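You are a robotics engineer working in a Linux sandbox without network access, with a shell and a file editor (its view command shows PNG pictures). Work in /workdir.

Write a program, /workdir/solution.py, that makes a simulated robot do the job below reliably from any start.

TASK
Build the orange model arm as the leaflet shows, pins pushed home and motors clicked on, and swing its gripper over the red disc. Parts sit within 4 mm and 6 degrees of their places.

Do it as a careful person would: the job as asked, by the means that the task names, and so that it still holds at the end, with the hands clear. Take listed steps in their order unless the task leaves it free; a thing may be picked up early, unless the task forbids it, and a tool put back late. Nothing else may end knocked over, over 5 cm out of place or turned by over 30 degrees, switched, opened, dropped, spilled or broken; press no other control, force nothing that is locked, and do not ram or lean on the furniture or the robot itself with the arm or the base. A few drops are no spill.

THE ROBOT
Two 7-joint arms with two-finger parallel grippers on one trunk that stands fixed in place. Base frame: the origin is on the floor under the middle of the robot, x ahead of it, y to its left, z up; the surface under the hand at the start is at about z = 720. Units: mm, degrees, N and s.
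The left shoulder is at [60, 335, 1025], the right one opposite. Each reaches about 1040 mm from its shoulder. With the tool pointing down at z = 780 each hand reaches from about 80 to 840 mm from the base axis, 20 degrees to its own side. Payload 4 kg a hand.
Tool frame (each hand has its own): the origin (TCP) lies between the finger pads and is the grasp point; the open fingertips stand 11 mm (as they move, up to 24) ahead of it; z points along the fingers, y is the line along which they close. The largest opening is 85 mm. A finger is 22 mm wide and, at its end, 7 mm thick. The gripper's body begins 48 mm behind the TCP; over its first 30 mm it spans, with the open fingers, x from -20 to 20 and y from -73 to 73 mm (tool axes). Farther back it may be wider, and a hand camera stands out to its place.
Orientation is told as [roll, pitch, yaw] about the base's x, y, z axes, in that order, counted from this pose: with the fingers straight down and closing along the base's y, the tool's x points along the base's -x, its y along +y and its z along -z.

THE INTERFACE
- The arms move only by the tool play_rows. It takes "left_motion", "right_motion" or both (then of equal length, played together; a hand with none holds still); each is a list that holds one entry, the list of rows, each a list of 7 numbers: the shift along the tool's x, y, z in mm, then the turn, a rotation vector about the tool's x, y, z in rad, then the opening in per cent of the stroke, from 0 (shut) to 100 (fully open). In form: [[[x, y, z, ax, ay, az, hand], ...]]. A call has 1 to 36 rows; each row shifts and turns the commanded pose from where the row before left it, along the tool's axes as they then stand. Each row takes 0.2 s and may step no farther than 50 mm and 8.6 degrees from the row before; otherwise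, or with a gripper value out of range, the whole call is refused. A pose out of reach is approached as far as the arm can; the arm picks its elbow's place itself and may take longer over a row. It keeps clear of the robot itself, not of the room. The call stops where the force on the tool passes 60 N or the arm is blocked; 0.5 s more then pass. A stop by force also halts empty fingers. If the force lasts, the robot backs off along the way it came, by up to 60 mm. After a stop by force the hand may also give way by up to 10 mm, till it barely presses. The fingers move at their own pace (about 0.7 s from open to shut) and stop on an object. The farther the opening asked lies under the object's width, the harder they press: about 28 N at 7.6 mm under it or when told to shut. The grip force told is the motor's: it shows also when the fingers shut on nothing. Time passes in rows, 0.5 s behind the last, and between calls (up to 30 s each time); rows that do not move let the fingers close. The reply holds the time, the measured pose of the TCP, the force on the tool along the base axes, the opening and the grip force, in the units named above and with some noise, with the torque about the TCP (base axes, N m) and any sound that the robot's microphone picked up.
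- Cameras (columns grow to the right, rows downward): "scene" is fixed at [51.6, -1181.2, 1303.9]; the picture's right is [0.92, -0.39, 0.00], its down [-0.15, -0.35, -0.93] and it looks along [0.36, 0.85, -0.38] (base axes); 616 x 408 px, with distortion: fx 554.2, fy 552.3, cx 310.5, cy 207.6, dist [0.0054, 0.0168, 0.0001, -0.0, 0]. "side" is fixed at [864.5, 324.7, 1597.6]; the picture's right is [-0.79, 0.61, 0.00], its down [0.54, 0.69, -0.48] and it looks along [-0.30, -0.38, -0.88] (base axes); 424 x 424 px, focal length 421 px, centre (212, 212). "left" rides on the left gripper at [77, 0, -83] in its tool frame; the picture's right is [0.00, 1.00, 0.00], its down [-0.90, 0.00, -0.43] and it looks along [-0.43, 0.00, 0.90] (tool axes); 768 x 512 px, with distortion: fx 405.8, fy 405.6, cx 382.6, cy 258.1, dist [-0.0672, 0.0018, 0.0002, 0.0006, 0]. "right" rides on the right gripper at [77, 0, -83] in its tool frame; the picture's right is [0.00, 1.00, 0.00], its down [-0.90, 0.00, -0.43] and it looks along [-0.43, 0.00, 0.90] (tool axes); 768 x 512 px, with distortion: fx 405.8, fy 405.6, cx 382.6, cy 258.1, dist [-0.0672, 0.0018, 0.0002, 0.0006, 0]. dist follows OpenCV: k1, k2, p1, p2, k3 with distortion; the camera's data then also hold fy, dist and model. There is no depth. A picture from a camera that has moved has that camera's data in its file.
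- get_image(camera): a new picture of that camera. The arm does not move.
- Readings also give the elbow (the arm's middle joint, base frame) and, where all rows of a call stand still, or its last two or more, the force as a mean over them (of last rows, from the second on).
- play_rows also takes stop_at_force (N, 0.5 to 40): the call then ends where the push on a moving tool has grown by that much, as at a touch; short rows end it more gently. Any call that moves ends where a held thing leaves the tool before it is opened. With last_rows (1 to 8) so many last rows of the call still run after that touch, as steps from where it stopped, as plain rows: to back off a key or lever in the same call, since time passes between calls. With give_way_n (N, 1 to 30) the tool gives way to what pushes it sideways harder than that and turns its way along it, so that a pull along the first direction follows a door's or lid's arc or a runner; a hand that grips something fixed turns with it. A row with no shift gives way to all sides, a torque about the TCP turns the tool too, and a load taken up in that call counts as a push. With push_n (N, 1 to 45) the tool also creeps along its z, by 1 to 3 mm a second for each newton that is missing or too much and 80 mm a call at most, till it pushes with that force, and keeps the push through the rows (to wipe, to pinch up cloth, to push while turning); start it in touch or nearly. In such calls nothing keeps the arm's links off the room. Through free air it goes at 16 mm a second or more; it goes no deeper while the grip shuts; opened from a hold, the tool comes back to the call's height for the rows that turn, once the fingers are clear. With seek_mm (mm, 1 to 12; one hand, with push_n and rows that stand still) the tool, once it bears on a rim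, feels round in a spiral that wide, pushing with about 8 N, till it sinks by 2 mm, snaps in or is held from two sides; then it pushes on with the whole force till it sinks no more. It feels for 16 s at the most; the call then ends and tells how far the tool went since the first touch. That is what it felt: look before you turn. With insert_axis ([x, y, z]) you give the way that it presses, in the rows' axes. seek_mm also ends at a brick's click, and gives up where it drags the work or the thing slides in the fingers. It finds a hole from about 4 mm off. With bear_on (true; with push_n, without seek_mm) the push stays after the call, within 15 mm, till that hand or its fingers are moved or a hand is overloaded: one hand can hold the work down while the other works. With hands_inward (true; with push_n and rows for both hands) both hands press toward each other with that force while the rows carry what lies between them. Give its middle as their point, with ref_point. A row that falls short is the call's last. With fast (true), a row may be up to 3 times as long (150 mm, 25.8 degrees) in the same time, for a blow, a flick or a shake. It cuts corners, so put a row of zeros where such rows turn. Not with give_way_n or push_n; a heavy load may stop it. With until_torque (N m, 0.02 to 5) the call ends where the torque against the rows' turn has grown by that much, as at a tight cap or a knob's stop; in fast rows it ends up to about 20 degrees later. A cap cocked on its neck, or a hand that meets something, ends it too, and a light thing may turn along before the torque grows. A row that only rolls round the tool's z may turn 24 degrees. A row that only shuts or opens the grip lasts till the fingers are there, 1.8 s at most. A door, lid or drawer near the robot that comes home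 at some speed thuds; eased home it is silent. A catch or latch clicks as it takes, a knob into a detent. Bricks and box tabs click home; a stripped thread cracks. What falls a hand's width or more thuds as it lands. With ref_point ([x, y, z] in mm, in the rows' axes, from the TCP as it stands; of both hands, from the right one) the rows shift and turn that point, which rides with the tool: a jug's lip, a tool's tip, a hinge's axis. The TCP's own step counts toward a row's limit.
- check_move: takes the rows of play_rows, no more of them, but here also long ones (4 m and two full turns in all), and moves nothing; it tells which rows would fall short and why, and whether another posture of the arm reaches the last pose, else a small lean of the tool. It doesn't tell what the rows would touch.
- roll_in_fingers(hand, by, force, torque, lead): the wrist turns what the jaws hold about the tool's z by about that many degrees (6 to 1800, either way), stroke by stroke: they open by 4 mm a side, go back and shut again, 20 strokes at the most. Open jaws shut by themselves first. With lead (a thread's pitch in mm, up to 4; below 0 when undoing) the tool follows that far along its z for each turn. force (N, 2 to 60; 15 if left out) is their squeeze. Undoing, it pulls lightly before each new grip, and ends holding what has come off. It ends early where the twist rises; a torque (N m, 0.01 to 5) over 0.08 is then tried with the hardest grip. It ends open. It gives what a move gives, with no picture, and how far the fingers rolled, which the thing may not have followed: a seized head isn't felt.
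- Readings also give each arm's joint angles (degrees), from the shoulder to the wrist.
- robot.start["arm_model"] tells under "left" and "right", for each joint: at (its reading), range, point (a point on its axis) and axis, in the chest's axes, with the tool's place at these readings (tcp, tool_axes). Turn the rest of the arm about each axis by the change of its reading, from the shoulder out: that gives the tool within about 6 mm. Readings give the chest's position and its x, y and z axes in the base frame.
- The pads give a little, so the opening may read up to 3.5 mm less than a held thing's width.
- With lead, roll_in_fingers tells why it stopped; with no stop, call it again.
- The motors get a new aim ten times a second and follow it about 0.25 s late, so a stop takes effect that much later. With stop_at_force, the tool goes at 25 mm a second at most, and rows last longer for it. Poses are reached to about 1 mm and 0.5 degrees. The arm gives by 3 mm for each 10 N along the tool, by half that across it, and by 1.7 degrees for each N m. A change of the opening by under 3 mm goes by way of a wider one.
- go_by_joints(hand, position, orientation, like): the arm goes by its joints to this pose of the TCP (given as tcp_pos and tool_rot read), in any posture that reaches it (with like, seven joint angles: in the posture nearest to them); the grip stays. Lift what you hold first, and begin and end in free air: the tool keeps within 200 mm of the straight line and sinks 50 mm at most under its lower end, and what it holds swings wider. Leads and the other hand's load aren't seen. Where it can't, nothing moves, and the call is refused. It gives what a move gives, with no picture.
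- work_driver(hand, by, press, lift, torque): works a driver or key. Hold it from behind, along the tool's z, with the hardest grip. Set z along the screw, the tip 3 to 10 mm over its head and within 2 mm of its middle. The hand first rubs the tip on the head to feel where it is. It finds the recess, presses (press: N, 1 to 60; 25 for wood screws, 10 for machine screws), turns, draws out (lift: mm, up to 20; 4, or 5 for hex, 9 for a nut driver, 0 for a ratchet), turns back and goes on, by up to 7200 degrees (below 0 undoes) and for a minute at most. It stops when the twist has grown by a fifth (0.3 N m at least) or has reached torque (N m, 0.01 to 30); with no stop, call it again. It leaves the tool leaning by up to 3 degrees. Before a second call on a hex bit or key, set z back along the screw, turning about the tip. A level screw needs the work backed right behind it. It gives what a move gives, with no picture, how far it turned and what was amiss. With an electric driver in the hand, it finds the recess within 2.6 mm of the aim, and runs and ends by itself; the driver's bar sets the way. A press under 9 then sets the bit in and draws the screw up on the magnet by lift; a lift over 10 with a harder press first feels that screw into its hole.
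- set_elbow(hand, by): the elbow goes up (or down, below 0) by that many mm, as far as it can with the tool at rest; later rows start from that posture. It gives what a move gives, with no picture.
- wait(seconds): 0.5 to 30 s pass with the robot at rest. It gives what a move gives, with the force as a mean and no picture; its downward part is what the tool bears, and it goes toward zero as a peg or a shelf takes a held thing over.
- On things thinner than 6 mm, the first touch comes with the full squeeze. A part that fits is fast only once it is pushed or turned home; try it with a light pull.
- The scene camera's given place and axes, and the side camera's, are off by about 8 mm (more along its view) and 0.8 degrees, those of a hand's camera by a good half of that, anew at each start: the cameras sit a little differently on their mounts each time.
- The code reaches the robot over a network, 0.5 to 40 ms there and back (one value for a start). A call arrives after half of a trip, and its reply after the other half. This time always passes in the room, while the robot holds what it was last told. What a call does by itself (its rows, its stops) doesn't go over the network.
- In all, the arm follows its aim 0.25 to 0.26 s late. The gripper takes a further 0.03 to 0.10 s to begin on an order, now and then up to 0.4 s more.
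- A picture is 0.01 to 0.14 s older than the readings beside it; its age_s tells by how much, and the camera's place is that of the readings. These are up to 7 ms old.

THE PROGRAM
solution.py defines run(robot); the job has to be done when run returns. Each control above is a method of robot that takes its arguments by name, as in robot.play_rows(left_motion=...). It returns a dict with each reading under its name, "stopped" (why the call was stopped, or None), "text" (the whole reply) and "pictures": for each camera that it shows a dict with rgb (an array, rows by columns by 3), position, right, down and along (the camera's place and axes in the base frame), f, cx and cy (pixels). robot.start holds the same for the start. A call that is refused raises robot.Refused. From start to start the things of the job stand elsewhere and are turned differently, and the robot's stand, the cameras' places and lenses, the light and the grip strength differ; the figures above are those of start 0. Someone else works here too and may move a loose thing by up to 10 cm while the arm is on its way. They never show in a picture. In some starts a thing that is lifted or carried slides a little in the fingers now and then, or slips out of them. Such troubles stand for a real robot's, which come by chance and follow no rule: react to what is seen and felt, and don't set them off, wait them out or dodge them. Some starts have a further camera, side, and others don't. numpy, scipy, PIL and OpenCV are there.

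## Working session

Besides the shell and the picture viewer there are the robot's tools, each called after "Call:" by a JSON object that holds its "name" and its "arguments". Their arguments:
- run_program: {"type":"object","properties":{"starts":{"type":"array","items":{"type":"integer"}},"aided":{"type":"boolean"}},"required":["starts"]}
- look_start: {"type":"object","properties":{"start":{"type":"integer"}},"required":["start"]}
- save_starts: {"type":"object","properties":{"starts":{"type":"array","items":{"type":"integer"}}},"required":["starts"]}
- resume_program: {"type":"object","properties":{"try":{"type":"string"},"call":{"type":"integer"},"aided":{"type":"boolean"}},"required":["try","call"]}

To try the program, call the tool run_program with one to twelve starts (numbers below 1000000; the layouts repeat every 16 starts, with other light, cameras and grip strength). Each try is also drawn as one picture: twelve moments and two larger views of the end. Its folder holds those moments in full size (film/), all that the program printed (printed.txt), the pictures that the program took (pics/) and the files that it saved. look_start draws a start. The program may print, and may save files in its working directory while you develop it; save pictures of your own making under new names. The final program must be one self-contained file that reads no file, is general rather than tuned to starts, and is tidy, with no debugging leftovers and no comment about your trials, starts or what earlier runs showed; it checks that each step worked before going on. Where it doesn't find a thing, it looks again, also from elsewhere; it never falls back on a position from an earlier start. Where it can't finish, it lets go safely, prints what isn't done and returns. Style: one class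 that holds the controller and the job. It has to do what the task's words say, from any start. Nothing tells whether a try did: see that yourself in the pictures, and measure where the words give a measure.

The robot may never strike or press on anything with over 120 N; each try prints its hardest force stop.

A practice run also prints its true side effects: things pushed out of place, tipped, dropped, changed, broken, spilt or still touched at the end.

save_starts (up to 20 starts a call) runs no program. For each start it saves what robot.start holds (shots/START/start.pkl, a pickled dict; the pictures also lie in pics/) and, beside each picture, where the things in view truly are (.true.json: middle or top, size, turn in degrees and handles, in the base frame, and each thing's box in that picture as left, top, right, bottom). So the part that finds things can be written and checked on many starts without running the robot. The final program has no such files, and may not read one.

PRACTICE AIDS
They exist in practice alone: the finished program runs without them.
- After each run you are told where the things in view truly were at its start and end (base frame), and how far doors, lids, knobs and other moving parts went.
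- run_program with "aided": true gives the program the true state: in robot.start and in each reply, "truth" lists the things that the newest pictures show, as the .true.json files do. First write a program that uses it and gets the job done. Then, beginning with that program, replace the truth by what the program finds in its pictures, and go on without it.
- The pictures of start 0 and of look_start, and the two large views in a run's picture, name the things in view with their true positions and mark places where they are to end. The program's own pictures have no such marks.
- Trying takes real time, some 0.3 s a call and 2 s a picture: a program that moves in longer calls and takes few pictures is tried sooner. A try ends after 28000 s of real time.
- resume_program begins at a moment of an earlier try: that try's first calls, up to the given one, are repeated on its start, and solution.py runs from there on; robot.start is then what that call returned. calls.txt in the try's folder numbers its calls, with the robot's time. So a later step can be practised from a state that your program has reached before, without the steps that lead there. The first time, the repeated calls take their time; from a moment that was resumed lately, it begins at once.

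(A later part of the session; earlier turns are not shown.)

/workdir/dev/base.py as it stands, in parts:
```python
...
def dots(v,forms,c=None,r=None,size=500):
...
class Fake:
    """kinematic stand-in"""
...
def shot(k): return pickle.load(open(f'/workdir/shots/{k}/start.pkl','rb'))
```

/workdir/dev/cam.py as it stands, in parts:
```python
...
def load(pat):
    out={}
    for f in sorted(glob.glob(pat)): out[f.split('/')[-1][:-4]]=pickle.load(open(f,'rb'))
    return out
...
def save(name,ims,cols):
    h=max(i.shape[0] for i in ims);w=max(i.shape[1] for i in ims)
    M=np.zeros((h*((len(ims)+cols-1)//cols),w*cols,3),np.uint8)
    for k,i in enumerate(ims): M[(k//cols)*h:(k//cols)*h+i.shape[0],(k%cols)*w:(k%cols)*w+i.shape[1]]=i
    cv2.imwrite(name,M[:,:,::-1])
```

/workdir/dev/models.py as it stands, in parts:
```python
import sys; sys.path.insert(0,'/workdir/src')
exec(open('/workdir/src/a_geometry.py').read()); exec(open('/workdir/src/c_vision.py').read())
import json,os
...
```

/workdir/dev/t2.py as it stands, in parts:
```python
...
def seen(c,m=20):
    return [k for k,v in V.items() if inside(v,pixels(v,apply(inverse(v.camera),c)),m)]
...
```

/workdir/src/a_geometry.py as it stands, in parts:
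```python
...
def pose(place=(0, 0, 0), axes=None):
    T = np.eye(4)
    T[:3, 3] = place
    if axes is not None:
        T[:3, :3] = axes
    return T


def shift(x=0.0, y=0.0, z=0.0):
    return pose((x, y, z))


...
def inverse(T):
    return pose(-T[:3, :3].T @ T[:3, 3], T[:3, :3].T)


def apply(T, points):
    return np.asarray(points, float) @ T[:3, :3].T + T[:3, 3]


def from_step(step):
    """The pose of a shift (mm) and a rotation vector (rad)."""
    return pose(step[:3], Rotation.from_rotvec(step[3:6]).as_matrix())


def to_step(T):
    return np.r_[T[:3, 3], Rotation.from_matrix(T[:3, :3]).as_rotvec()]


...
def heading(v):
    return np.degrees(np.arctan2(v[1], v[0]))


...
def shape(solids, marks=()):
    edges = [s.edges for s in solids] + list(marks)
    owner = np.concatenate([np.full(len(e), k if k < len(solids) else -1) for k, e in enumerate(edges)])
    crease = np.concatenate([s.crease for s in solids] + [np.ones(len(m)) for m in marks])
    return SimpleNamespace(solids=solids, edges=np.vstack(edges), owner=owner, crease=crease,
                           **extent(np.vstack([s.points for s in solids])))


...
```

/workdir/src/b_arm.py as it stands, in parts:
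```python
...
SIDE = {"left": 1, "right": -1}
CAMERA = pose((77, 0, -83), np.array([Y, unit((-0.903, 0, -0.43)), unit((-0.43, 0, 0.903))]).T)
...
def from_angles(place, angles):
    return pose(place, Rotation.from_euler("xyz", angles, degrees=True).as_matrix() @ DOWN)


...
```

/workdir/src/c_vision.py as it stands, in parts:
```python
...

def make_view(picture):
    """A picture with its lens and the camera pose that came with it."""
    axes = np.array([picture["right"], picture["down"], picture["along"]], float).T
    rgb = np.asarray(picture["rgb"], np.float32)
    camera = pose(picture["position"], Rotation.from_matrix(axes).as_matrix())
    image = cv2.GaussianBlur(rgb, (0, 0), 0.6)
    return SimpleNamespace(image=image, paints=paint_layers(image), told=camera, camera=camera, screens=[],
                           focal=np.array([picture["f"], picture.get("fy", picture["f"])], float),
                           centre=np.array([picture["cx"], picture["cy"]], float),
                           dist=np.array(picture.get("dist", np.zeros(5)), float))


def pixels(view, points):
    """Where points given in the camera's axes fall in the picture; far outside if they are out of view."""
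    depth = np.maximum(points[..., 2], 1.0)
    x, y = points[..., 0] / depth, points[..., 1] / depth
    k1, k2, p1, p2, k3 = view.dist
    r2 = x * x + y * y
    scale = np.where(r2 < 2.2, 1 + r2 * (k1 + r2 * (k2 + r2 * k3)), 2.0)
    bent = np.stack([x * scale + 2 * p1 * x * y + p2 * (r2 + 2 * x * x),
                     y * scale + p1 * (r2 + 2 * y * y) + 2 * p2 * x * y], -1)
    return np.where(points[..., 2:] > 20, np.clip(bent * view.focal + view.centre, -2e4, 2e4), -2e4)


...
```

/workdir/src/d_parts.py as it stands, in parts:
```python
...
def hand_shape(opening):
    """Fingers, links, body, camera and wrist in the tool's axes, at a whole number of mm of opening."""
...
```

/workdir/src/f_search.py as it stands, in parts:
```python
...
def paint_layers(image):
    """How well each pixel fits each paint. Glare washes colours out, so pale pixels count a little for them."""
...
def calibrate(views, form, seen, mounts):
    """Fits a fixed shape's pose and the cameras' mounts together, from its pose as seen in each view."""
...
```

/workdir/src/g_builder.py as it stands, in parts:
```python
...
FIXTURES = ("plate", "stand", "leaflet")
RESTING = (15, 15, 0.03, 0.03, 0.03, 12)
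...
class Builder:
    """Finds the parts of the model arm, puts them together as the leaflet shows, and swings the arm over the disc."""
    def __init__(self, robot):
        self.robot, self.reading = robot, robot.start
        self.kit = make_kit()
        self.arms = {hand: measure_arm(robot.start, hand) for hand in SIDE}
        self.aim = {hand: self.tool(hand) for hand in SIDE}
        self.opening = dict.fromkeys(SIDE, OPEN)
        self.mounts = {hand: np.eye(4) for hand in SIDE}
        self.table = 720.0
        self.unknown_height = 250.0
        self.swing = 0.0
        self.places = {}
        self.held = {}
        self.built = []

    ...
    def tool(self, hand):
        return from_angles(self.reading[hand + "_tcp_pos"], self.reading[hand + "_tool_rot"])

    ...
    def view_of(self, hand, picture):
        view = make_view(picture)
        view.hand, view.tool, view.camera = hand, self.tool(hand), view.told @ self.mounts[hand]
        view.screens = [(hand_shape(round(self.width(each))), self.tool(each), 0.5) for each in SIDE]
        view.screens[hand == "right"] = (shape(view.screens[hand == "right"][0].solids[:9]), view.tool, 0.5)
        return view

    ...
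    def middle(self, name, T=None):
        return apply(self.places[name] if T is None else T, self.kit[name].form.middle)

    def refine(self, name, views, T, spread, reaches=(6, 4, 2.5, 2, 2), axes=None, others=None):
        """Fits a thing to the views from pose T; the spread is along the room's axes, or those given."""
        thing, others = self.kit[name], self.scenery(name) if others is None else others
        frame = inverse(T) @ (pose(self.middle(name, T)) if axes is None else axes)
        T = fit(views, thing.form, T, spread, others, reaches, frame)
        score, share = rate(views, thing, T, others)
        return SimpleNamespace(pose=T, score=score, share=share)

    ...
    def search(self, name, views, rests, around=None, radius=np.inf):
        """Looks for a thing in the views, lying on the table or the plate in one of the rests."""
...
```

View /workdir/v/leaf.png

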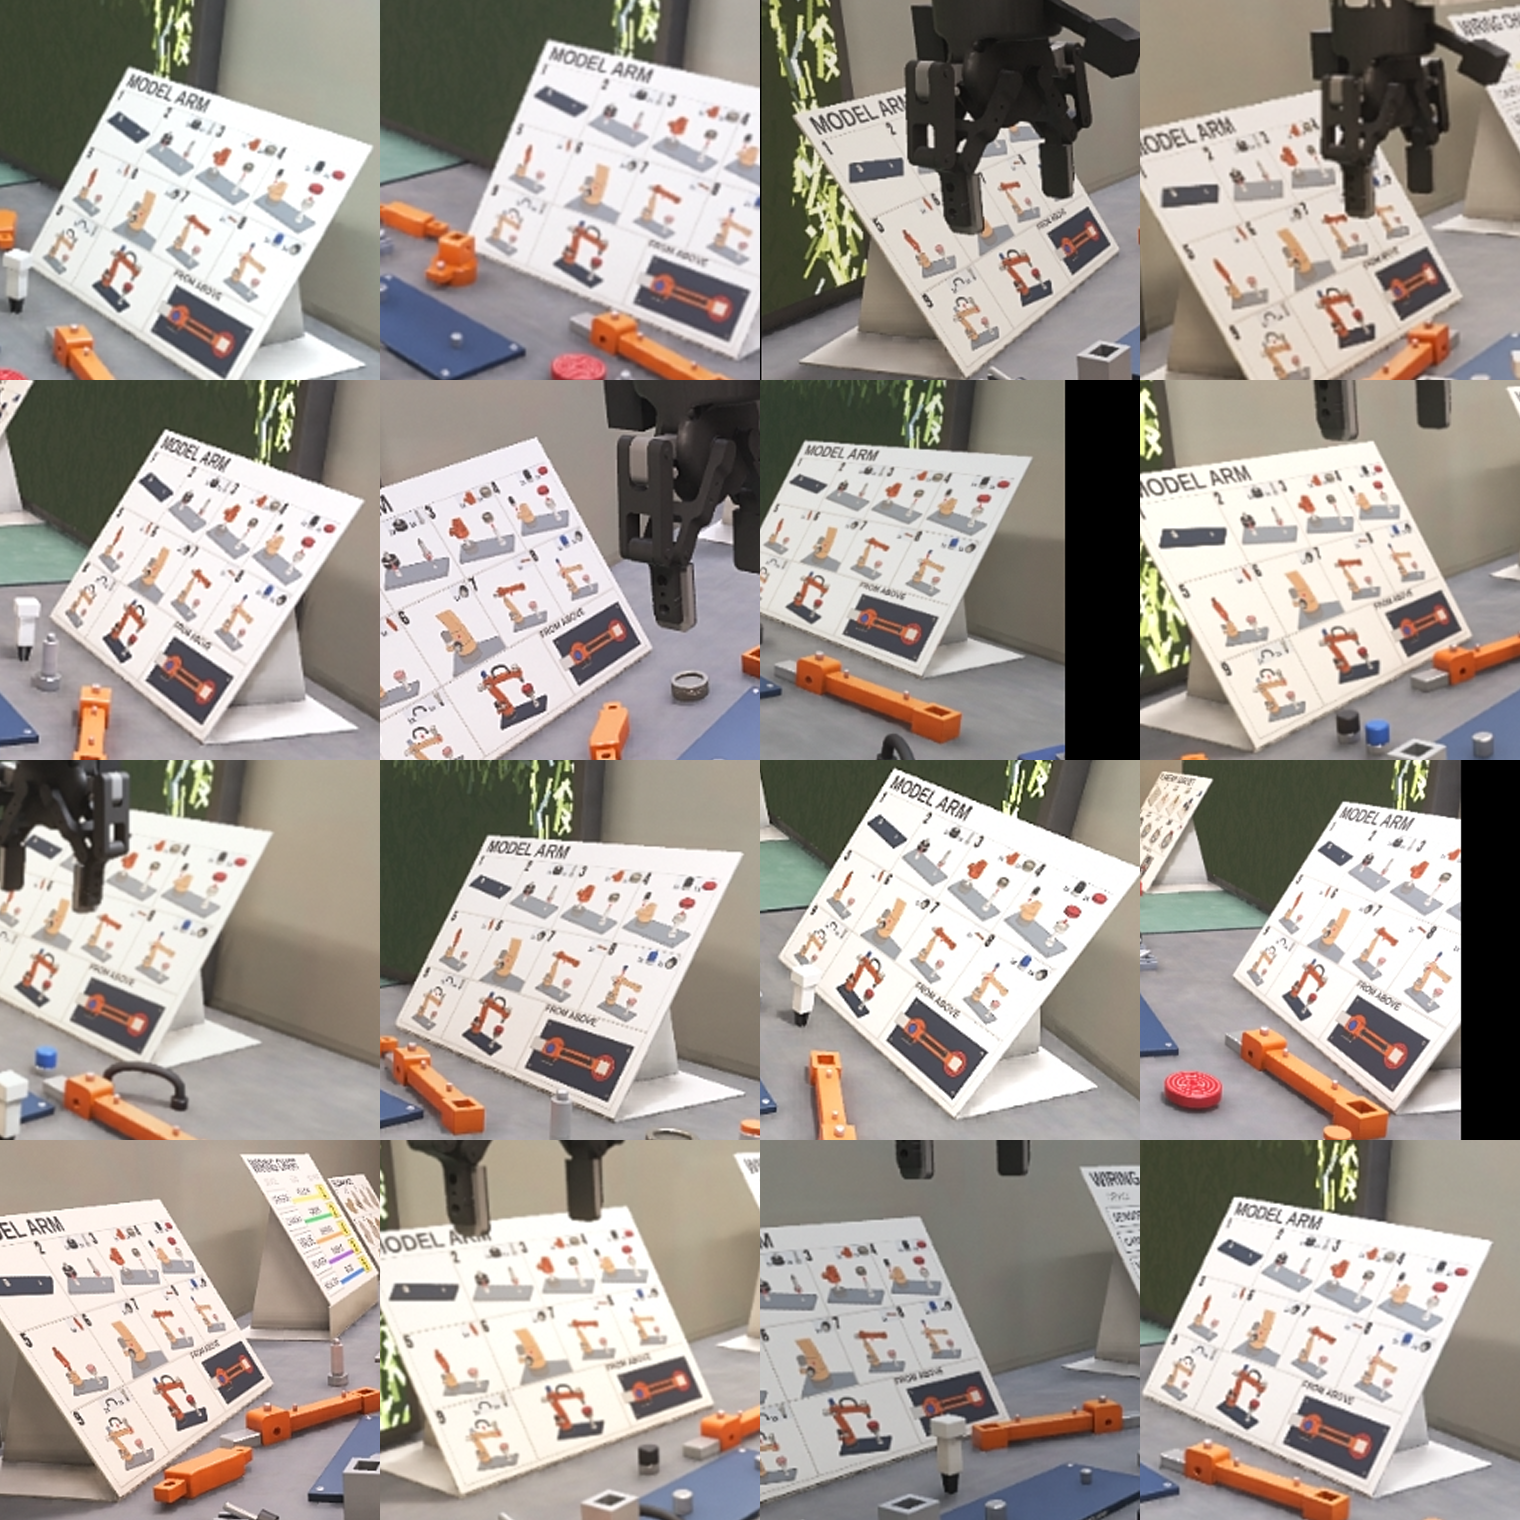

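```bash
cd /workdir; cat >> dev/base.py <<'E'
def loadP(f):
    P=pickle.load(open(f,'rb'))
    if P['rgb'].ndim!=3: P['rgb']=cv2.imdecode(P['rgb'],1)
    return P
def bview(b,f):
    P=loadP(f); b.reading=P['last']; v=b.view_of(P['cam'],P); v.rgb=P['rgb']; v.name=os.path.basename(f)[:-4]; v.state=P['state']; return v
def truth(k):
    out=[]
    for f in glob.glob(f'/workdir/shots/{k%16}/pics/*.true.json'):
        for t in json.load(open(f))['things']:
            if not any(o['name']==t['name'] and o['centre']==t['centre'] for o in out): out.append(t)
    return out
E
cat > dev/t12.py <<'E'
exec(open('dev/base.py').read())
for k in (0,5,13,15):
    b=Builder(Fake(shot(k)))
    vs=[bview(b,f) for f in sorted(glob.glob(f'runs/010_start{k}/v*.pkl'))]
    T0=vs[-1].state['places']['plate']
    g=vs[2:5]+vs[7:10]
    t=time.time(); seen=[]
    for v in g:
        r=b.refine('plate',[v],T0,(15,15,15,1.5,1.5,3),(24,16,10,6,4,2.5,2),others=[])
        seen.append(r.pose); print(k,v.name,r.pose[:3,3],to_step(r.pose)[3:]*57.3,round(r.score,2),round(r.share,2))
    T,m=calibrate(g,b.kit['plate'].form,seen,b.mounts)
    print(T[:3,3],heading(T[:3,0]),{h:np.r_[to_step(M)[:3],to_step(M)[3:]*57.3] for h,M in m.items()},time.time()-t)
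    for v in g:
        r=b.refine('plate',[v],T,(15,15,15,1.5,1.5,3),(3,2),others=[]); print('   ',r.pose[:3,3]-T[:3,3],round(r.score,2))
E
python3 dev/t12.py
```

```text
0 v005l [578.3    7.65 721.29] [ -1.63  -0.64 -90.4 ] 0.82 1.0
0 v008l [576.37  13.49 724.36] [  1.66   0.4  -89.92] 0.86 1.0
0 v011l [568.97  11.8  720.64] [  0.05  -0.51 -89.31] 0.83 1.0
0 v022r [574.22  11.55 712.96] [  0.13   0.72 -90.01] 0.9 1.0
0 v025r [574.35   6.95 714.77] [ -0.    -0.   -90.28] 0.92 1.0
0 v028r [582.15  11.5  713.84] [ -1.62   1.96 -89.98] 0.72 1.0
[576.32   9.68 719.69] -90.53508870046993 {'left': array([ 2.38, -2.48,  3.09,  0.15,  0.13,  1.23]), 'right': array([-3.54,  1.02, -4.3 , -0.23,  0.03,  0.31])} 0.9660375118255615
    [-0.18  0.01 -0.11] 0.9
    [0.2  0.32 0.55] 0.9
    [-0.11 -0.15  0.3 ] 0.91
    [ 0.07 -0.22 -0.17] 0.92
    [ 0.08  0.12 -0.05] 0.92
    [ 0.82 -0.72 -1.4 ] 0.9
5 v005l [623.87   9.99 718.51] [ -1.32   2.38 -89.99] 0.73 1.0
5 v008l [628.24   6.49 718.47] [  0.49  -1.2  -90.22] 0.85 1.0
5 v011l [628.3   12.51 715.16] [  0.    -1.12 -90.04] 0.87 1.0
5 v022r [625.32  12.39 714.48] [ -0.13   0.85 -89.68] 0.87 1.0
5 v025r [624.01   9.78 713.76] [ -0.03   0.07 -89.95] 0.72 1.0
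5 v028r [630.87  11.77 716.54] [ -1.26   1.93 -89.67] 0.74 1.0
[626.51  10.38 718.58] -90.41984839847382 {'left': array([-0.05,  4.43,  1.06,  0.08,  0.06,  0.02]), 'right': array([-0.78, -1.67, -2.45, -0.4 , -0.32,  0.41])} 0.9274919033050537
    [-0.68 -0.08  1.48] 0.91
    [-0.91  0.   -2.06] 0.85
    [0.08 0.15 0.69] 0.85
    [ 0.08 -0.3   0.13] 0.86
    [-0.61  0.75 -1.39] 0.72
    [0.01 0.03 0.32] 0.87
13 v005l [634.56   2.93 722.76] [ -1.52   0.89 -89.8 ] 0.68 1.0
13 v008l [614.84  13.9  717.02] [ -0.09  -0.63 -90.11] 0.76 1.0
13 v011l [629.41  20.56 721.3 ] [  0.99   0.55 -90.11] 0.74 1.0
13 v022r [622.11  14.64 709.51] [  0.16   0.28 -89.75] 0.31 1.0
13 v025r [630.92  15.34 705.82] [  0.49  -0.18 -89.64] 0.85 1.0
13 v029r [631.82   5.15 706.41] [ -1.75   1.36 -89.63] 0.57 1.0
[625.99   9.8  716.26] -89.4962760574486 {'left': array([ 1.75, -4.67,  1.82,  0.62,  1.04, -0.42]), 'right': array([  0.25,   2.1 , -10.1 ,   0.41,   0.33,  -0.15])} 0.9922492504119873
    [-0.37 -0.25  1.12] 0.82
    [0.2  0.22 0.11] 0.82
    [-0.51  0.36 -1.09] 0.76
    [0.35 0.16 0.61] 0.32
    [-0.35  0.33 -0.87] 0.9
    [ 0.05 -0.04 -0.13] 0.68
15 v005l [576.16 -42.68 719.34] [ -2.2    1.92 -89.61] 0.67 1.0
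15 v008l [575.94 -40.74 719.83] [  0.76  -0.34 -89.73] 0.78 1.0
15 v011l [572.39 -38.97 717.6 ] [  0.24  -0.55 -89.5 ] 0.78 1.0
15 v022r [575.87 -33.67 718.31] [  0.38   0.17 -89.73] 0.81 1.0
15 v025r [571.05 -41.97 721.64] [  0.26   0.49 -90.02] 0.78 1.0
15 v028r [584.31 -42.76 719.64] [ -2.01   1.52 -89.77] 0.64 1.0
[576.7  -40.63 719.69] -90.26440186758177 {'left': array([ 0.75, -2.56,  0.5 , -0.3 ,  0.22,  0.7 ]), 'right': array([-4.58, -2.24, -0.89,  0.31,  0.08,  0.43])} 0.9668481349945068
    [-0.07 -0.04 -1.8 ] 0.67
    [-0.16 -0.43  1.11] 0.82
    [0.15 0.71 0.77] 0.82
    [ 0.24 -0.14 -0.92] 0.78
    [0.19 0.2  0.23] 0.78
    [ 0.32 -0.46 -0.48] 0.81
```

```bash
cd /workdir; cat > dev/t12.py <<'E'
exec(open('dev/base.py').read())
ims=[]
for k in (0,5,13,15):
    b=Builder(Fake(shot(k)))
    vs=[bview(b,f) for f in sorted(glob.glob(f'runs/010_start{k}/v*.pkl'))]
    T0=vs[-1].state['places']['plate']
    g=vs[2:5]+vs[7:10]
    t=time.time(); seen=[]
    for v in g:
        r=b.refine('plate',[v],T0,(15,15,15,1.5,1.5,3),(24,16,10,6,4,2.5,2),others=[])
        seen.append(r.pose)
    m=b.mounts
    for it in range(4):
        T,m=calibrate(g,b.kit['plate'].form,seen,m); seen=[T.copy() for v in g]
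        print(k,T[:3,3],heading(T[:3,0]),{h:np.r_[to_step(M)[:3],to_step(M)[3:]*57.3] for h,M in m.items()})
    for v in g:
        r=b.refine('plate',[v],T,(15,15,15,1.5,1.5,3),(3,2),others=[]); print('   ',r.pose[:3,3]-T[:3,3],round(r.score,2))
    if k in(0,13):
        for v in (g[0],g[3],g[5]): ims.append(dots(v,[(b.kit['plate'].form,T)],b.middle('plate',T),140,600))
cam.save('v/a.png',ims,3)
E
python3 dev/t12.py
```

```text
0 [576.32   9.68 719.69] -90.53508870046993 {'left': array([ 2.38, -2.48,  3.09,  0.15,  0.13,  1.23]), 'right': array([-3.54,  1.02, -4.3 , -0.23,  0.03,  0.31])}
0 [576.29   9.68 719.68] -90.51904638008443 {'left': array([ 2.35, -2.42,  3.13,  0.16,  0.14,  1.22]), 'right': array([-3.58,  0.99, -4.26, -0.24,  0.04,  0.3 ])}
0 [576.31   9.68 719.7 ] -90.52997971137275 {'left': array([ 2.39, -2.46,  3.09,  0.15,  0.13,  1.23]), 'right': array([-3.55,  1.  , -4.29, -0.24,  0.04,  0.31])}
0 [576.31   9.67 719.68] -90.52758248902738 {'left': array([ 2.39, -2.47,  3.11,  0.15,  0.13,  1.22]), 'right': array([-3.56,  1.03, -4.29, -0.23,  0.04,  0.31])}
    [-0.17  0.01 -0.12] 0.9
    [0.2  0.32 0.54] 0.9
    [-0.11 -0.17  0.3 ] 0.91
    [ 0.06 -0.22 -0.17] 0.92
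    [ 0.08  0.12 -0.05] 0.92
    [ 0.82 -0.72 -1.38] 0.9
5 [626.51  10.38 718.58] -90.41984839847382 {'left': array([-0.05,  4.43,  1.06,  0.08,  0.06,  0.02]), 'right': array([-0.78, -1.67, -2.45, -0.4 , -0.32,  0.41])}
5 [626.26  10.28 719.3 ] -90.16678330157704 {'left': array([ 0.37,  2.91,  1.09, -0.26, -0.02, -0.15]), 'right': array([-0.66, -0.67, -3.16, -0.29, -0.32,  0.18])}
5 [626.25  10.28 719.33] -90.14964891632552 {'left': array([ 0.42,  2.89,  1.08, -0.27, -0.03, -0.15]), 'right': array([-0.54, -0.55, -3.21, -0.27, -0.34,  0.16])}
5 [626.25  10.28 719.3 ] -90.14417245374322 {'left': array([ 0.39,  2.88,  1.11, -0.27, -0.02, -0.16]), 'right': array([-0.54, -0.57, -3.18, -0.27, -0.34,  0.16])}
    [-0.21 -0.05  0.73] 0.91
    [-0.78  0.27 -1.49] 0.86
    [0.04 0.11 0.33] 0.89
    [ 0.05 -0.18  0.03] 0.86
    [-0.74  0.61 -1.32] 0.72
    [-0.1   0.06  0.4 ] 0.88
13 [625.99   9.8  716.26] -89.4962760574486 {'left': array([ 1.75, -4.67,  1.82,  0.62,  1.04, -0.42]), 'right': array([  0.25,   2.1 , -10.1 ,   0.41,   0.33,  -0.15])}
13 [626.02   9.77 716.51] -89.5133159736711 {'left': array([ 1.56, -4.88,  1.84,  0.56,  1.08, -0.4 ]), 'right': array([  0.37,   2.16, -10.31,   0.4 ,   0.31,  -0.13])}
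13 [626.02   9.77 716.55] -89.51129434853388 {'left': array([ 1.55, -4.89,  1.83,  0.56,  1.08, -0.41]), 'right': array([  0.4 ,   2.14, -10.34,   0.39,   0.3 ,  -0.13])}
13 [626.02   9.77 716.51] -89.51232080309083 {'left': array([ 1.56, -4.89,  1.85,  0.56,  1.08, -0.4 ]), 'right': array([  0.34,   2.17, -10.32,   0.4 ,   0.31,  -0.13])}
    [-0.28 -0.2   0.93] 0.82
    [ 0.09  0.18 -0.19] 0.82
    [-0.6   0.49 -1.29] 0.76
    [0.37 0.15 0.67] 0.32
    [-0.35  0.34 -0.87] 0.9
    [ 0.05 -0.02 -0.18] 0.68
15 [576.7  -40.63 719.69] -90.26440186758177 {'left': array([ 0.75, -2.56,  0.5 , -0.3 ,  0.22,  0.7 ]), 'right': array([-4.58, -2.24, -0.89,  0.31,  0.08,  0.43])}
15 [576.67 -40.63 719.48] -90.23407317941813 {'left': array([ 0.7 , -3.2 ,  0.59, -0.42,  0.24,  0.64]), 'right': array([-4.67, -2.31, -0.7 ,  0.32,  0.1 ,  0.41])}
15 [576.68 -40.63 719.45] -90.23934185184493 {'left': array([ 0.72, -3.24,  0.65, -0.42,  0.24,  0.64]), 'right': array([-4.75, -2.35, -0.66,  0.32,  0.11,  0.42])}
15 [576.68 -40.62 719.5 ] -90.2437960211755 {'left': array([ 0.77, -3.24,  0.6 , -0.43,  0.24,  0.64]), 'right': array([-4.69, -2.36, -0.68,  0.31,  0.1 ,  0.42])}
    [-0.14  0.   -1.61] 0.67
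    [-0.27  0.15  0.27] 0.78
    [0.15 0.59 0.84] 0.83
    [ 0.22 -0.16 -0.88] 0.78
    [0.19 0.23 0.21] 0.78
    [ 0.34 -0.45 -0.51] 0.81
```

View /workdir/v/a.png

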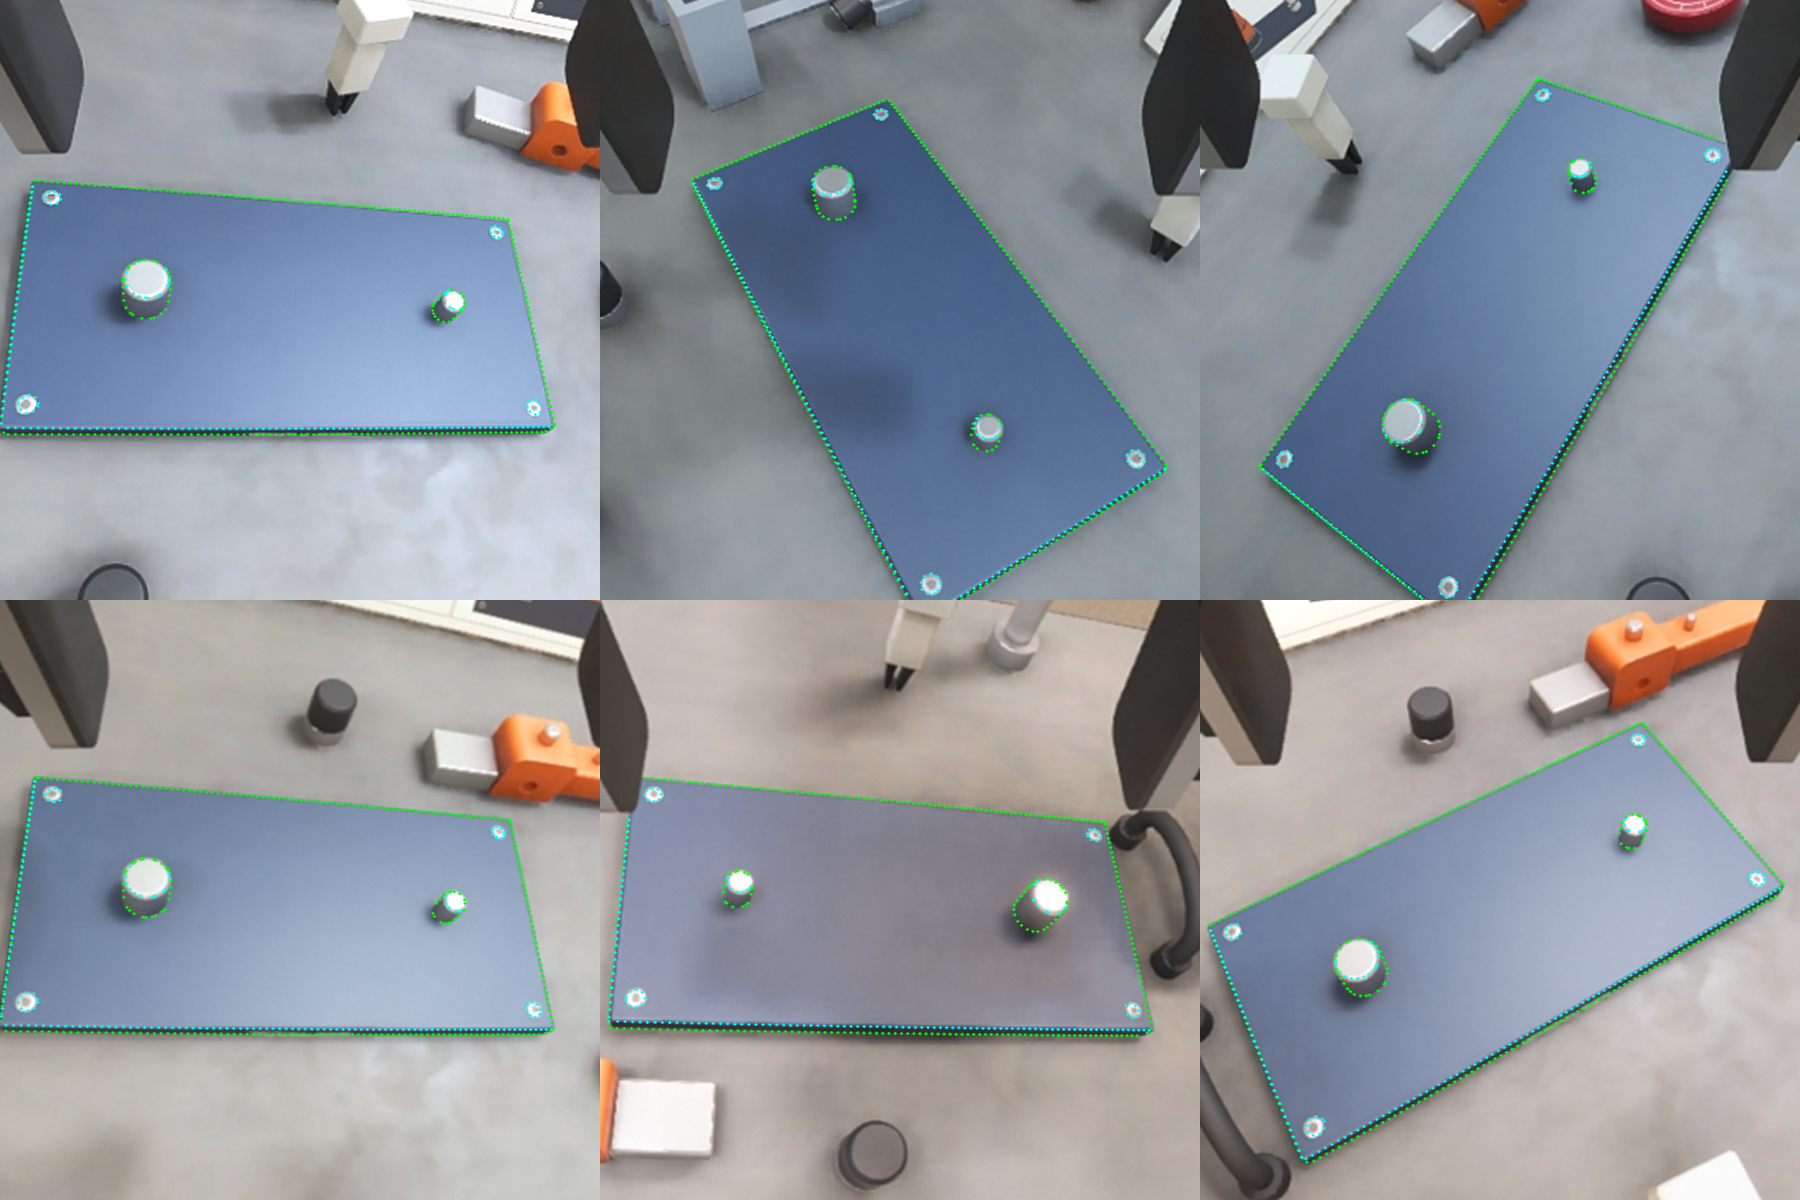

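```bash
cd /workdir; cat > dev/t13.py <<'E'
exec(open('dev/base.py').read())
cal=pickle.load(open('dev/cal.pkl','rb')); print(type(cal), cal if not isinstance(cal,dict) else {k:(v if np.size(v)<20 else '..') for k,v in cal.items()})
M={'left':from_step(np.r_[1.78,-4.35,3.95,np.radians([-0.2,0.24,0.57])]),'right':from_step(np.r_[-3.26,1.86,-5.04,np.radians([-0.1,0.06,-0.25])])}
b=Builder(Fake(shot(0))); b.mounts=M
ims=[]
for f in ('v008l','v025r'):
    v=bview(b,f'runs/010_start0/{f}.pkl'); v.screens=[]
    print(to_step(inverse(v.tool@CAMERA)@v.told), b.reading[v.hand+'_grip_width'])
    v.rgb=(255*(v.rgb/255.)**0.55).astype(np.uint8)
    for s in(1,-1):
        ims.append(dots(v,[(shape(hand_shape(85).solids[:9]),v.tool)],apply(v.tool,[0,s*52,-22]),45,750))
cam.save('v/a.png',ims,2)
E
python3 dev/t13.py
```

```text
<class 'tuple'> ({'left': array([[ 1.  , -0.01,  0.  ,  1.78],
       [ 0.01,  1.  ,  0.  , -4.35],
       [-0.  , -0.  ,  1.  ,  3.95],
       [ 0.  ,  0.  ,  0.  ,  1.  ]]), 'right': array([[ 1.  ,  0.  ,  0.  , -3.26],
       [-0.  ,  1.  ,  0.  ,  1.86],
       [-0.  , -0.  ,  1.  , -5.04],
       [ 0.  ,  0.  ,  0.  ,  1.  ]])}, array([[  0.  ,   1.  ,   0.  , 575.35],
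       [ -1.  ,   0.  ,   0.  ,  10.49],
       [  0.  ,  -0.  ,   1.  , 719.53],
       [  0.  ,   0.  ,   0.  ,   1.  ]]))
[-0.03  0.58  1.03  0.    0.    0.  ] 85.1
[ 0.05  0.22 -0.32 -0.    0.    0.  ] 85.1
```

View /workdir/v/a.png

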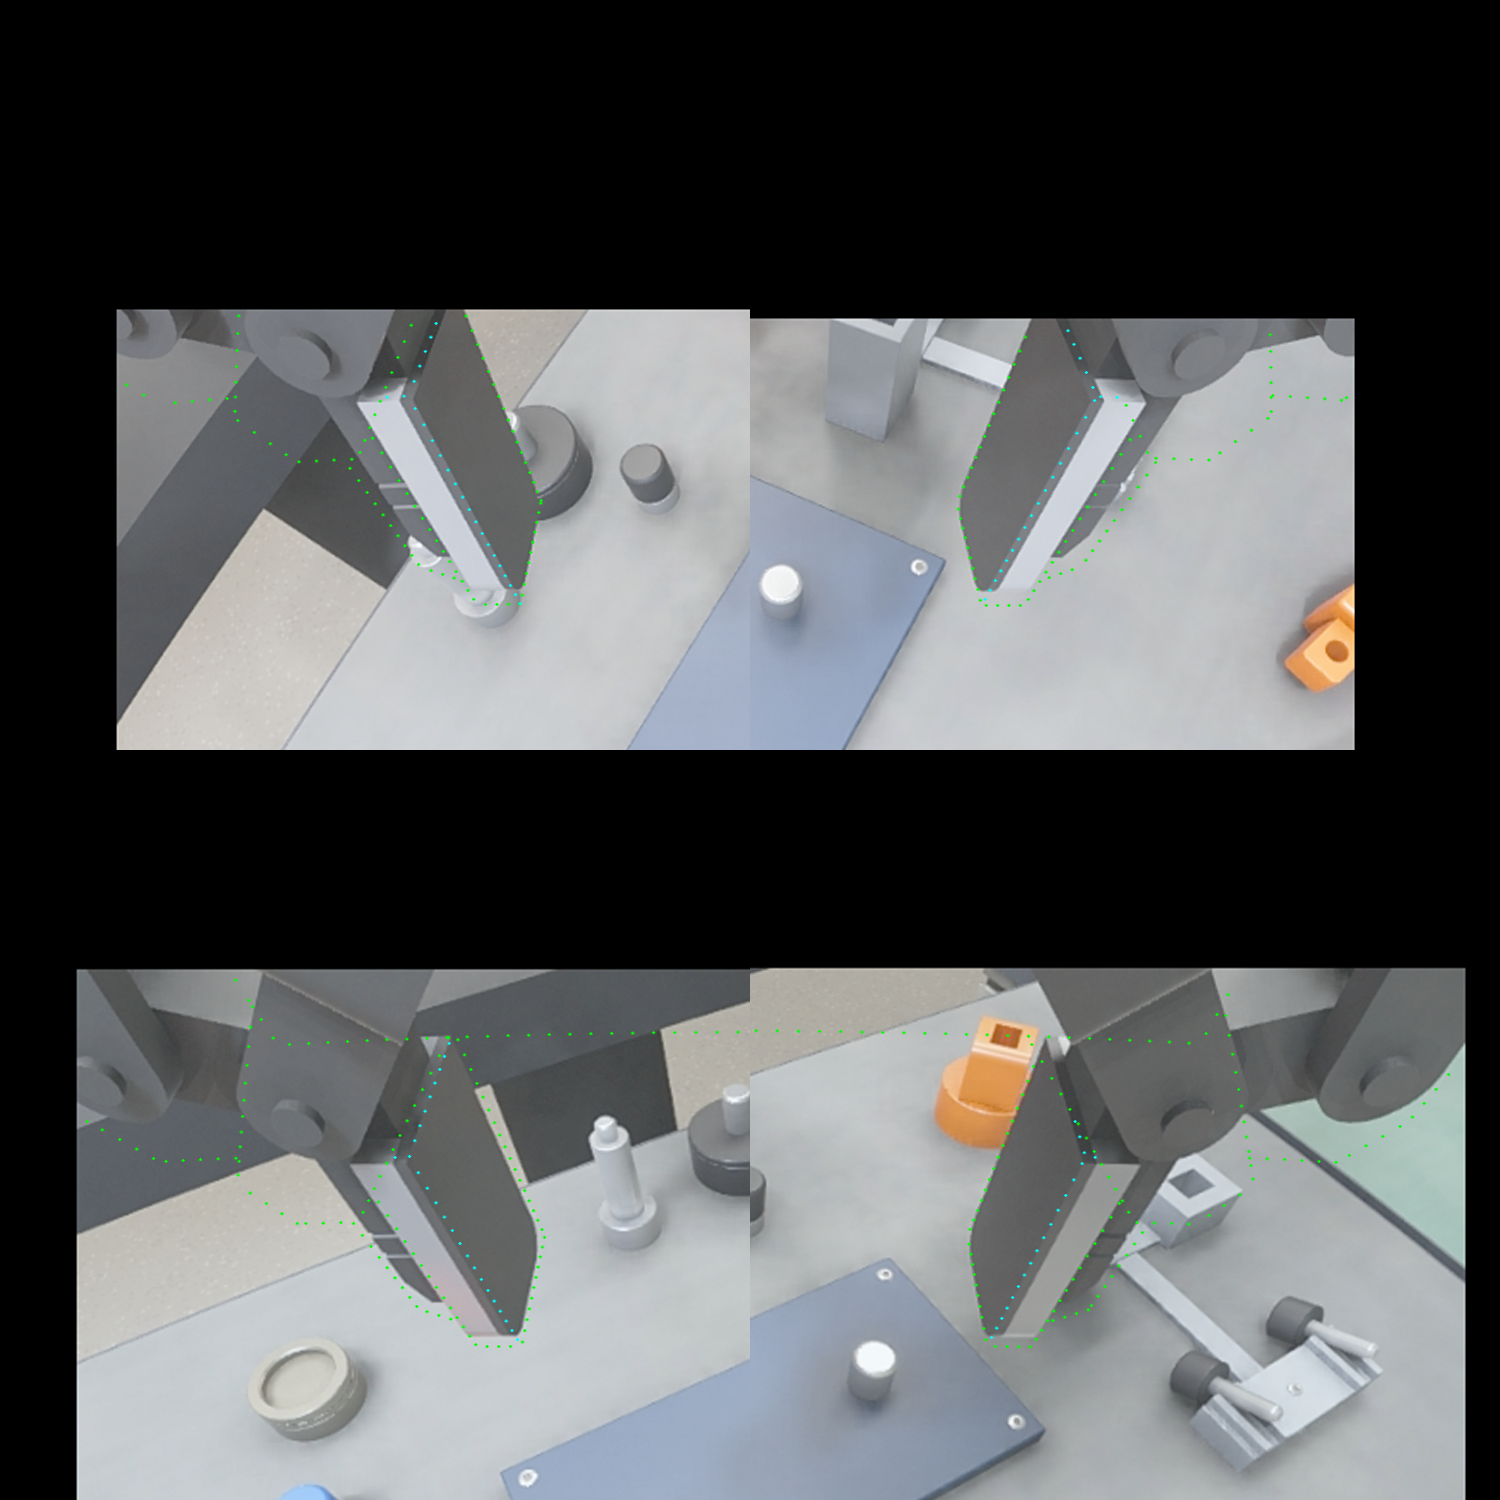

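```bash
cd /workdir; cat > dev/t13.py <<'E'
exec(open('dev/base.py').read())
np.set_printoptions(precision=3)
for h in SIDE:
    A=[]
    for k in range(16):
        S=shot(k); P=S['pictures'][h]
        C=pose(P['position'],Rotation.from_matrix(np.array([P['right'],P['down'],P['along']]).T).as_matrix())
        s=to_step(inverse(from_angles(S[h+'_tcp_pos'],S[h+'_tool_rot'])@CAMERA)@C); s[3:]*=57.3; A.append(s)
    print(h,np.mean(A,0),np.std(A,0))
print({k:v for k,v in P.items() if k!='rgb'})
for k in(0,13):
  for f in sorted(glob.glob(f'runs/010_start{k}/v*.pkl')):
    P=loadP(f); S=P['last']; h=P['cam']
    C=pose(P['position'],Rotation.from_matrix(np.array([P['right'],P['down'],P['along']]).T).as_matrix())
    s=to_step(inverse(from_angles(S[h+'_tcp_pos'],S[h+'_tool_rot'])@CAMERA)@C); s[3:]*=57.3; print(f[-9:],s,P.get('age_s'))
E
python3 dev/t13.py; cat runs/010_start0/calls.txt | head -20; grep -v '^ *pic' runs/010_start0/printed.txt | head -12 | cut -c1-200
```

```text
left [-0.056 -0.469  0.744 -0.041 -0.019 -0.005] [0.568 0.513 0.265 0.05  0.05  0.059]
right [-0.045  0.153 -0.07  -0.041 -0.019  0.009] [0.285 0.417 0.347 0.061 0.049 0.056]
{'position': array([ 410.2, -242.1, 1096. ]), 'right': array([ 0.001,  1.   , -0.001]), 'down': array([ 0.902, -0.   ,  0.431]), 'along': array([ 0.431, -0.001, -0.902]), 'f': 405.8, 'cx': 382.6, 'cy': 258.1, 'fy': 405.6, 'dist': array([-0.067,  0.002,  0.   ,  0.001,  0.   ]), 'model': 'radial', 'age_s': 0.032}
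v000l.pkl [ 0.1   -0.886  0.464  0.021 -0.056 -0.035] 0.037
v000r.pkl [-0.3    0.365 -0.196  0.046 -0.012  0.027] 0.018
v005l.pkl [ 0.472 -0.765  0.29   0.015 -0.117 -0.025] 0.034
v008l.pkl [-0.032  0.575  1.027  0.025  0.032  0.05 ] 0.037
v011l.pkl [-0.227  0.1    0.708 -0.15  -0.032  0.056] 0.042
v014l.pkl [-0.522  0.459  0.882 -0.041 -0.005  0.011] 0.046
v017l.pkl [-0.378  0.467  0.531 -0.121  0.003  0.062] 0.017
v022r.pkl [-0.228 -0.358 -0.257  0.05   0.042  0.035] 0.014
v025r.pkl [ 0.05   0.22  -0.322 -0.031  0.03   0.03 ] 0.016
v028r.pkl [ 0.099  0.606 -0.131 -0.084 -0.091  0.001] 0.026
v031r.pkl [-0.411  0.861 -0.15  -0.016 -0.068  0.019] 0.044
v034r.pkl [-0.143  0.687 -0.158 -0.102 -0.032 -0.017] 0.022
v000l.pkl [ 0.935 -0.289  0.711 -0.1   -0.055 -0.03 ] 0.098
v000r.pkl [ 0.043 -0.149  1.11  -0.074 -0.046 -0.064] 0.097
v005l.pkl [ 1.194 -0.275  0.788 -0.082 -0.058  0.029] 0.093
v008l.pkl [-0.712 -0.761  0.612  0.033  0.058  0.07 ] 0.098
v011l.pkl [-0.331  0.197  1.007  0.028 -0.059 -0.074] 0.098
v014l.pkl [-0.57   0.434  1.159  0.095 -0.066 -0.099] 0.092
v017l.pkl [-0.108  0.535  0.98  -0.007 -0.135 -0.052] 0.095
v022r.pkl [ 0.218  0.365  1.464  0.019 -0.005 -0.022] 0.123
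v025r.pkl [ 0.491  0.303  1.397 -0.061 -0.059 -0.07 ] 0.117
v029r.pkl [-0.103  0.135  1.48  -0.121  0.033  0.02 ] 0.103
v032r.pkl [-0.181 -0.03   1.388 -0.098  0.041  0.018] 0.098
v035r.pkl [-0.315 -0.293  1.374 -0.163  0.018  0.032] 0.112
1 16.5 s check_move
2 19.4 s play_rows
3 19.5 s check_move
4 21.4 s play_rows
5 21.4 s get_image
6 21.8 s check_move
7 26.2 s play_rows
8 26.2 s get_image
9 26.7 s check_move
10 30.0 s play_rows
11 30.1 s get_image
12 30.4 s check_move
13 32.7 s play_rows
14 32.8 s get_image
15 33.2 s check_move
16 35.2 s play_rows
17 35.2 s get_image
18 35.8 s check_move
19 40.7 s play_rows
20 40.8 s check_move
init 16.383452892303467
   #2 19s r 12  [370.8, -451.7, 1002.0] [0.3, 0.1, -69.9] F [-0.3, -0.5, 0.0] w 85.1 0.1
   #4 21s l 6  [518.2, -14.8, 933.9] [-14.5, -1.0, -3.3] F [0.0, 0.4, -0.4] w 85.1 0.0
   #7 26s l 19  [612.8, -67.8, 947.1] [7.7, 12.2, 122.5] F [0.3, 0.1, 0.1] w 85.1 0.1
   #10 30s l 14  [608.0, 9.4, 933.5] [14.7, -1.0, -147.1] F [0.3, -0.5, -0.8] w 85.1 0.2
   #13 33s l 9  [531.2, 278.5, 999.6] [-0.1, 0.3, -150.1] F [1.0, 0.5, -0.1] w 85.1 0.0
   #16 35s l 7  [758.3, 256.6, 1011.3] [5.2, 16.8, -148.3] F [-0.1, 0.1, 0.3] w 85.1 0.1
   #19 41s l 22  [367.6, 450.6, 1002.1] [-0.1, 0.1, 70.4] F [-0.2, 0.1, -0.4] w 85.1 0.2
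   #21 48s r 34  [543.1, -134.4, 935.8] [0.1, -4.6, 60.0] F [0.2, -0.2, 0.0] w 85.1 0.1
   #24 52s r 14  [648.3, -108.2, 935.7] [0.0, -4.7, 150.0] F [-0.9, 0.5, -0.4] w 85.1 0.0
   #27 58s r 24  [503.0, -42.0, 933.5] [14.4, -1.1, -56.7] F [-0.6, 0.0, -0.1] w 85.1 0.0
   #30 61s r 8  [406.6, -287.9, 999.5] [0.0, 0.6, -59.7] F [-0.6, 0.3, 0.2] w 85.1 0.1
```

```bash
cd /workdir; cat > dev/t13.py <<'E'
exec(open('dev/base.py').read())
np.set_printoptions(precision=2)
for pat in('runs/010_start0/v*.pkl','runs/010_start13/v*.pkl','runs/010_start5/v*.pkl','runs/005_start0/*.pkl'):
  A={'left':[],'right':[]}
  for f in sorted(glob.glob(pat)):
    P=loadP(f); S=P['last']; h=P['cam']
    T=from_angles(S[h+'_tcp_pos'],S[h+'_tool_rot'])
    A[h].append(np.r_[P['position']-(T@CAMERA)[:3,3],T[:3,3]])
  for h in A: print(pat,h,len(A[h]),np.mean(A[h],0)[:3],np.std(A[h],0)[:3])
E
python3 dev/t13.py
```

```text
runs/010_start0/v*.pkl left 6 [-0.6   0.17 -0.68] [0.18 0.26 0.13]
runs/010_start0/v*.pkl right 6 [ 0.09 -0.44  0.34] [0.13 0.25 0.14]
runs/010_start13/v*.pkl left 6 [ 0.14  0.83 -0.89] [0.09 0.17 0.15]
runs/010_start13/v*.pkl right 6 [ 0.1  -0.02 -1.19] [0.53 0.55 0.11]
runs/010_start5/v*.pkl left 6 [-0.4   0.47 -0.84] [0.08 0.14 0.2 ]
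runs/010_start5/v*.pkl right 6 [-0.22 -0.22  0.26] [0.18 0.18 0.22]
runs/005_start0/*.pkl left 36 [-0.52  0.22 -0.69] [0.16 0.18 0.11]
runs/005_start0/*.pkl right 25 [ 0.01 -0.31  0.33] [0.15 0.2  0.16]
```

```bash
cd /workdir; python3 - <<'E'
import re
s=open('src/c_vision.py').read()
old=s[s.index('def make_view'):s.index('def pixels')]
new='''def told_pose(picture):
    axes = np.array([picture["right"], picture["down"], picture["along"]], float).T
    return pose(picture["position"], Rotation.from_matrix(axes).as_matrix())


def make_view(picture):
    """A picture with its lens, balanced so that the grey bench looks grey."""
    image = cv2.GaussianBlur(np.asarray(picture["rgb"], np.float32), (0, 0), 0.6)
    some = image[::4, ::4].reshape(-1, 3) + 1
    tint = some / some.mean(1, keepdims=True)
    grey = (np.ptp(tint, axis=1) < 0.25) & (some.min(1) > 60) & (some.max(1) < 245) & (tint[:, 1] < 1.06)
    if grey.mean() > 0.1:
        image /= np.median(tint[grey], 0).astype(np.float32)
    return SimpleNamespace(image=image, paints=paint_layers(image), screens=[],
                           focal=np.array([picture["f"], picture.get("fy", picture["f"])], float),
                           centre=np.array([picture["cx"], picture["cy"]], float),
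                           dist=np.array(picture.get("dist", np.zeros(5)), float))


'''
s=s.replace(old,new); open('src/c_vision.py','w').write(s)
s=open('src/g_builder.py').read()
s=s.replace("self.mounts = {hand: np.eye(4) for hand in SIDE}","self.mounts = {hand: inverse(self.aim[hand]) @ told_pose(robot.start[\"pictures\"][hand]) for hand in SIDE}")
s=s.replace("view.hand, view.tool, view.camera = hand, self.tool(hand), view.told @ self.mounts[hand]","view.hand, view.tool, view.camera = hand, self.tool(hand), self.tool(hand) @ self.mounts[hand]")
open('src/g_builder.py','w').write(s)
E
cat > dev/t14.py <<'E'
exec(open('dev/base.py').read())
NAMES={'disc post':'post','disc cradle':'cradle','model disc':'disc','arm pedestal':'pedestal','arm turret':'turret','lower arm':'lower arm','forearm':'forearm','model gripper':'gripper','cable conduit':'conduit'}
out={}
for k in (0,5,13,15):
    b=Builder(Fake(shot(k)))
    fs=sorted(glob.glob(f'runs/010_start{k}/v*.pkl'))
    vs=[bview(b,f) for f in fs]
    for v in vs: v.told=v.tool
    T0=vs[-1].state['places']['plate']
    g=vs[2:5]+vs[7:10]
    seen=[b.refine('plate',[v],T0,(15,15,15,1.5,1.5,3),(24,16,10,6,4,2.5,2),others=[]).pose for v in g]
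    # old calibrate wants small mounts
    for v in vs: v.told=v.tool@CAMERA
    m={h:np.eye(4) for h in SIDE}
    for v in vs: v.camera=v.told
    seen=[b.refine('plate',[v],T0,(15,15,15,1.5,1.5,3),(24,16,10,6,4,2.5,2),others=[]).pose for v in g]
    for it in range(2): T,m=calibrate(g,b.kit['plate'].form,seen,m); seen=[T.copy() for v in g]
    for v in vs: v.camera=v.told@m[v.hand]
    b.table=T[2,3]; b.places['plate']=T
    r=b.refine('stand',vs,T@shift(-220,-15),RESTING); b.places['stand']=r.pose; print(k,'plate',T[:3,3],'stand',(inverse(T)@r.pose)[:3,3],r.score)
    for n in b.kit:
        if n in FIXTURES or 'pin' in n: continue
        t=time.time(); r=b.search(n,vs,b.kit[n].rests[:1])
        if r.pose is not None and r.score>0.45: b.places[n]=r.pose
        tr=[x['centre'] for x in truth(k) if NAMES.get(x['name'])==n or ('motor' in n and 'motor' in x['name'])]
        print('  ',n,r.pose is not None and b.middle(n,r.pose),tr,round(r.score,2),round(r.share,2),round(time.time()-t,1))
    out[k]=(m,b.places,b.table)
pickle.dump(out,open('dev/found.pkl','wb'))
E
python3 dev/t14.py
```

```text
Still running in the background as job /tmp/bash_jobs.1000/74e0fc339e38 (pid 1384).
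```

```bash
cat /tmp/bash_jobs.1000/74e0fc339e38/stdout /tmp/bash_jobs.1000/74e0fc339e38/stderr; top -bn1 | head -12
```

```text
top - 17:19:22 up 33 min,  0 users,  load average: 1.54, 1.27, 0.84
Tasks: 76 total, 2 running, 74 sleep, 0 d-sleep, 0 stopped, 0 zombie
%Cpu(s): 70.5 us,  4.5 sy,  0.0 ni, 20.5 id,  0.0 wa,  0.0 hi,  0.0 si,  4.5 st 
MiB Mem :   3987.3 total,   3281.3 free,    624.5 used,    299.8 buff/cache     
MiB Swap:      0.0 total,      0.0 free,      0.0 used.   3362.7 avail Mem 

  PID USER      PR  NI    VIRT    RES    SHR S  %CPU  %MEM     TIME+ COMMAND
 1388 agent     20   0  791272 337912  51028 R 138.1   8.3  12:49.43 python3.13
  568 root      20   0   20344  14616   5544 S   4.8   0.4   0:21.43 python3.13
    1 root      10 -10   67616  13340   9992 S   0.0   0.3   0:11.30 process_a+
    2 root      20   0       0      0      0 S   0.0   0.0   0:00.00 kthreadd
    3 root      20   0       0      0      0 S   0.0   0.0   0:00.00 pool_work+
```

```bash
kill -- -$(cat /tmp/bash_jobs.1000/74e0fc339e38/pid); cd /workdir; sed -i 's/for k in (0,5,13,15):/for k in map(int,sys.argv[1:]):/' dev/t14.py; export OMP_NUM_THREADS=1 OPENBLAS_NUM_THREADS=1; timeout 400 python3 -u -m cProfile -o /tmp/p.out dev/t14.py 0; python3 -c "
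import pstats; pstats.Stats('/tmp/p.out').sort_stats('cumtime').print_stats(32)" | cut -c1-150 | tail -36
```

```text
0 plate [575.41   9.88 719.58] stand [-220.35  -14.48   -0.01] 0.5282314472447776Traceback (most recent call last):
  File "<string>", line 2, in <module>
    import pstats; pstats.Stats('/tmp/p.out').sort_stats('cumtime').print_stats(32)
                   ~~~~~~~~~~~~^^^^^^^^^^^^^^
    self.init(arg)
    ~~~~~~~~~^^^^^
    self.load_stats(arg)
    ~~~~~~~~~~~~~~~^^^^^
    with open(arg, 'rb') as f:
         ~~~~^^^^^^^^^^^
FileNotFoundError: [Errno 2] No such file or directory: '/tmp/p.out'
```

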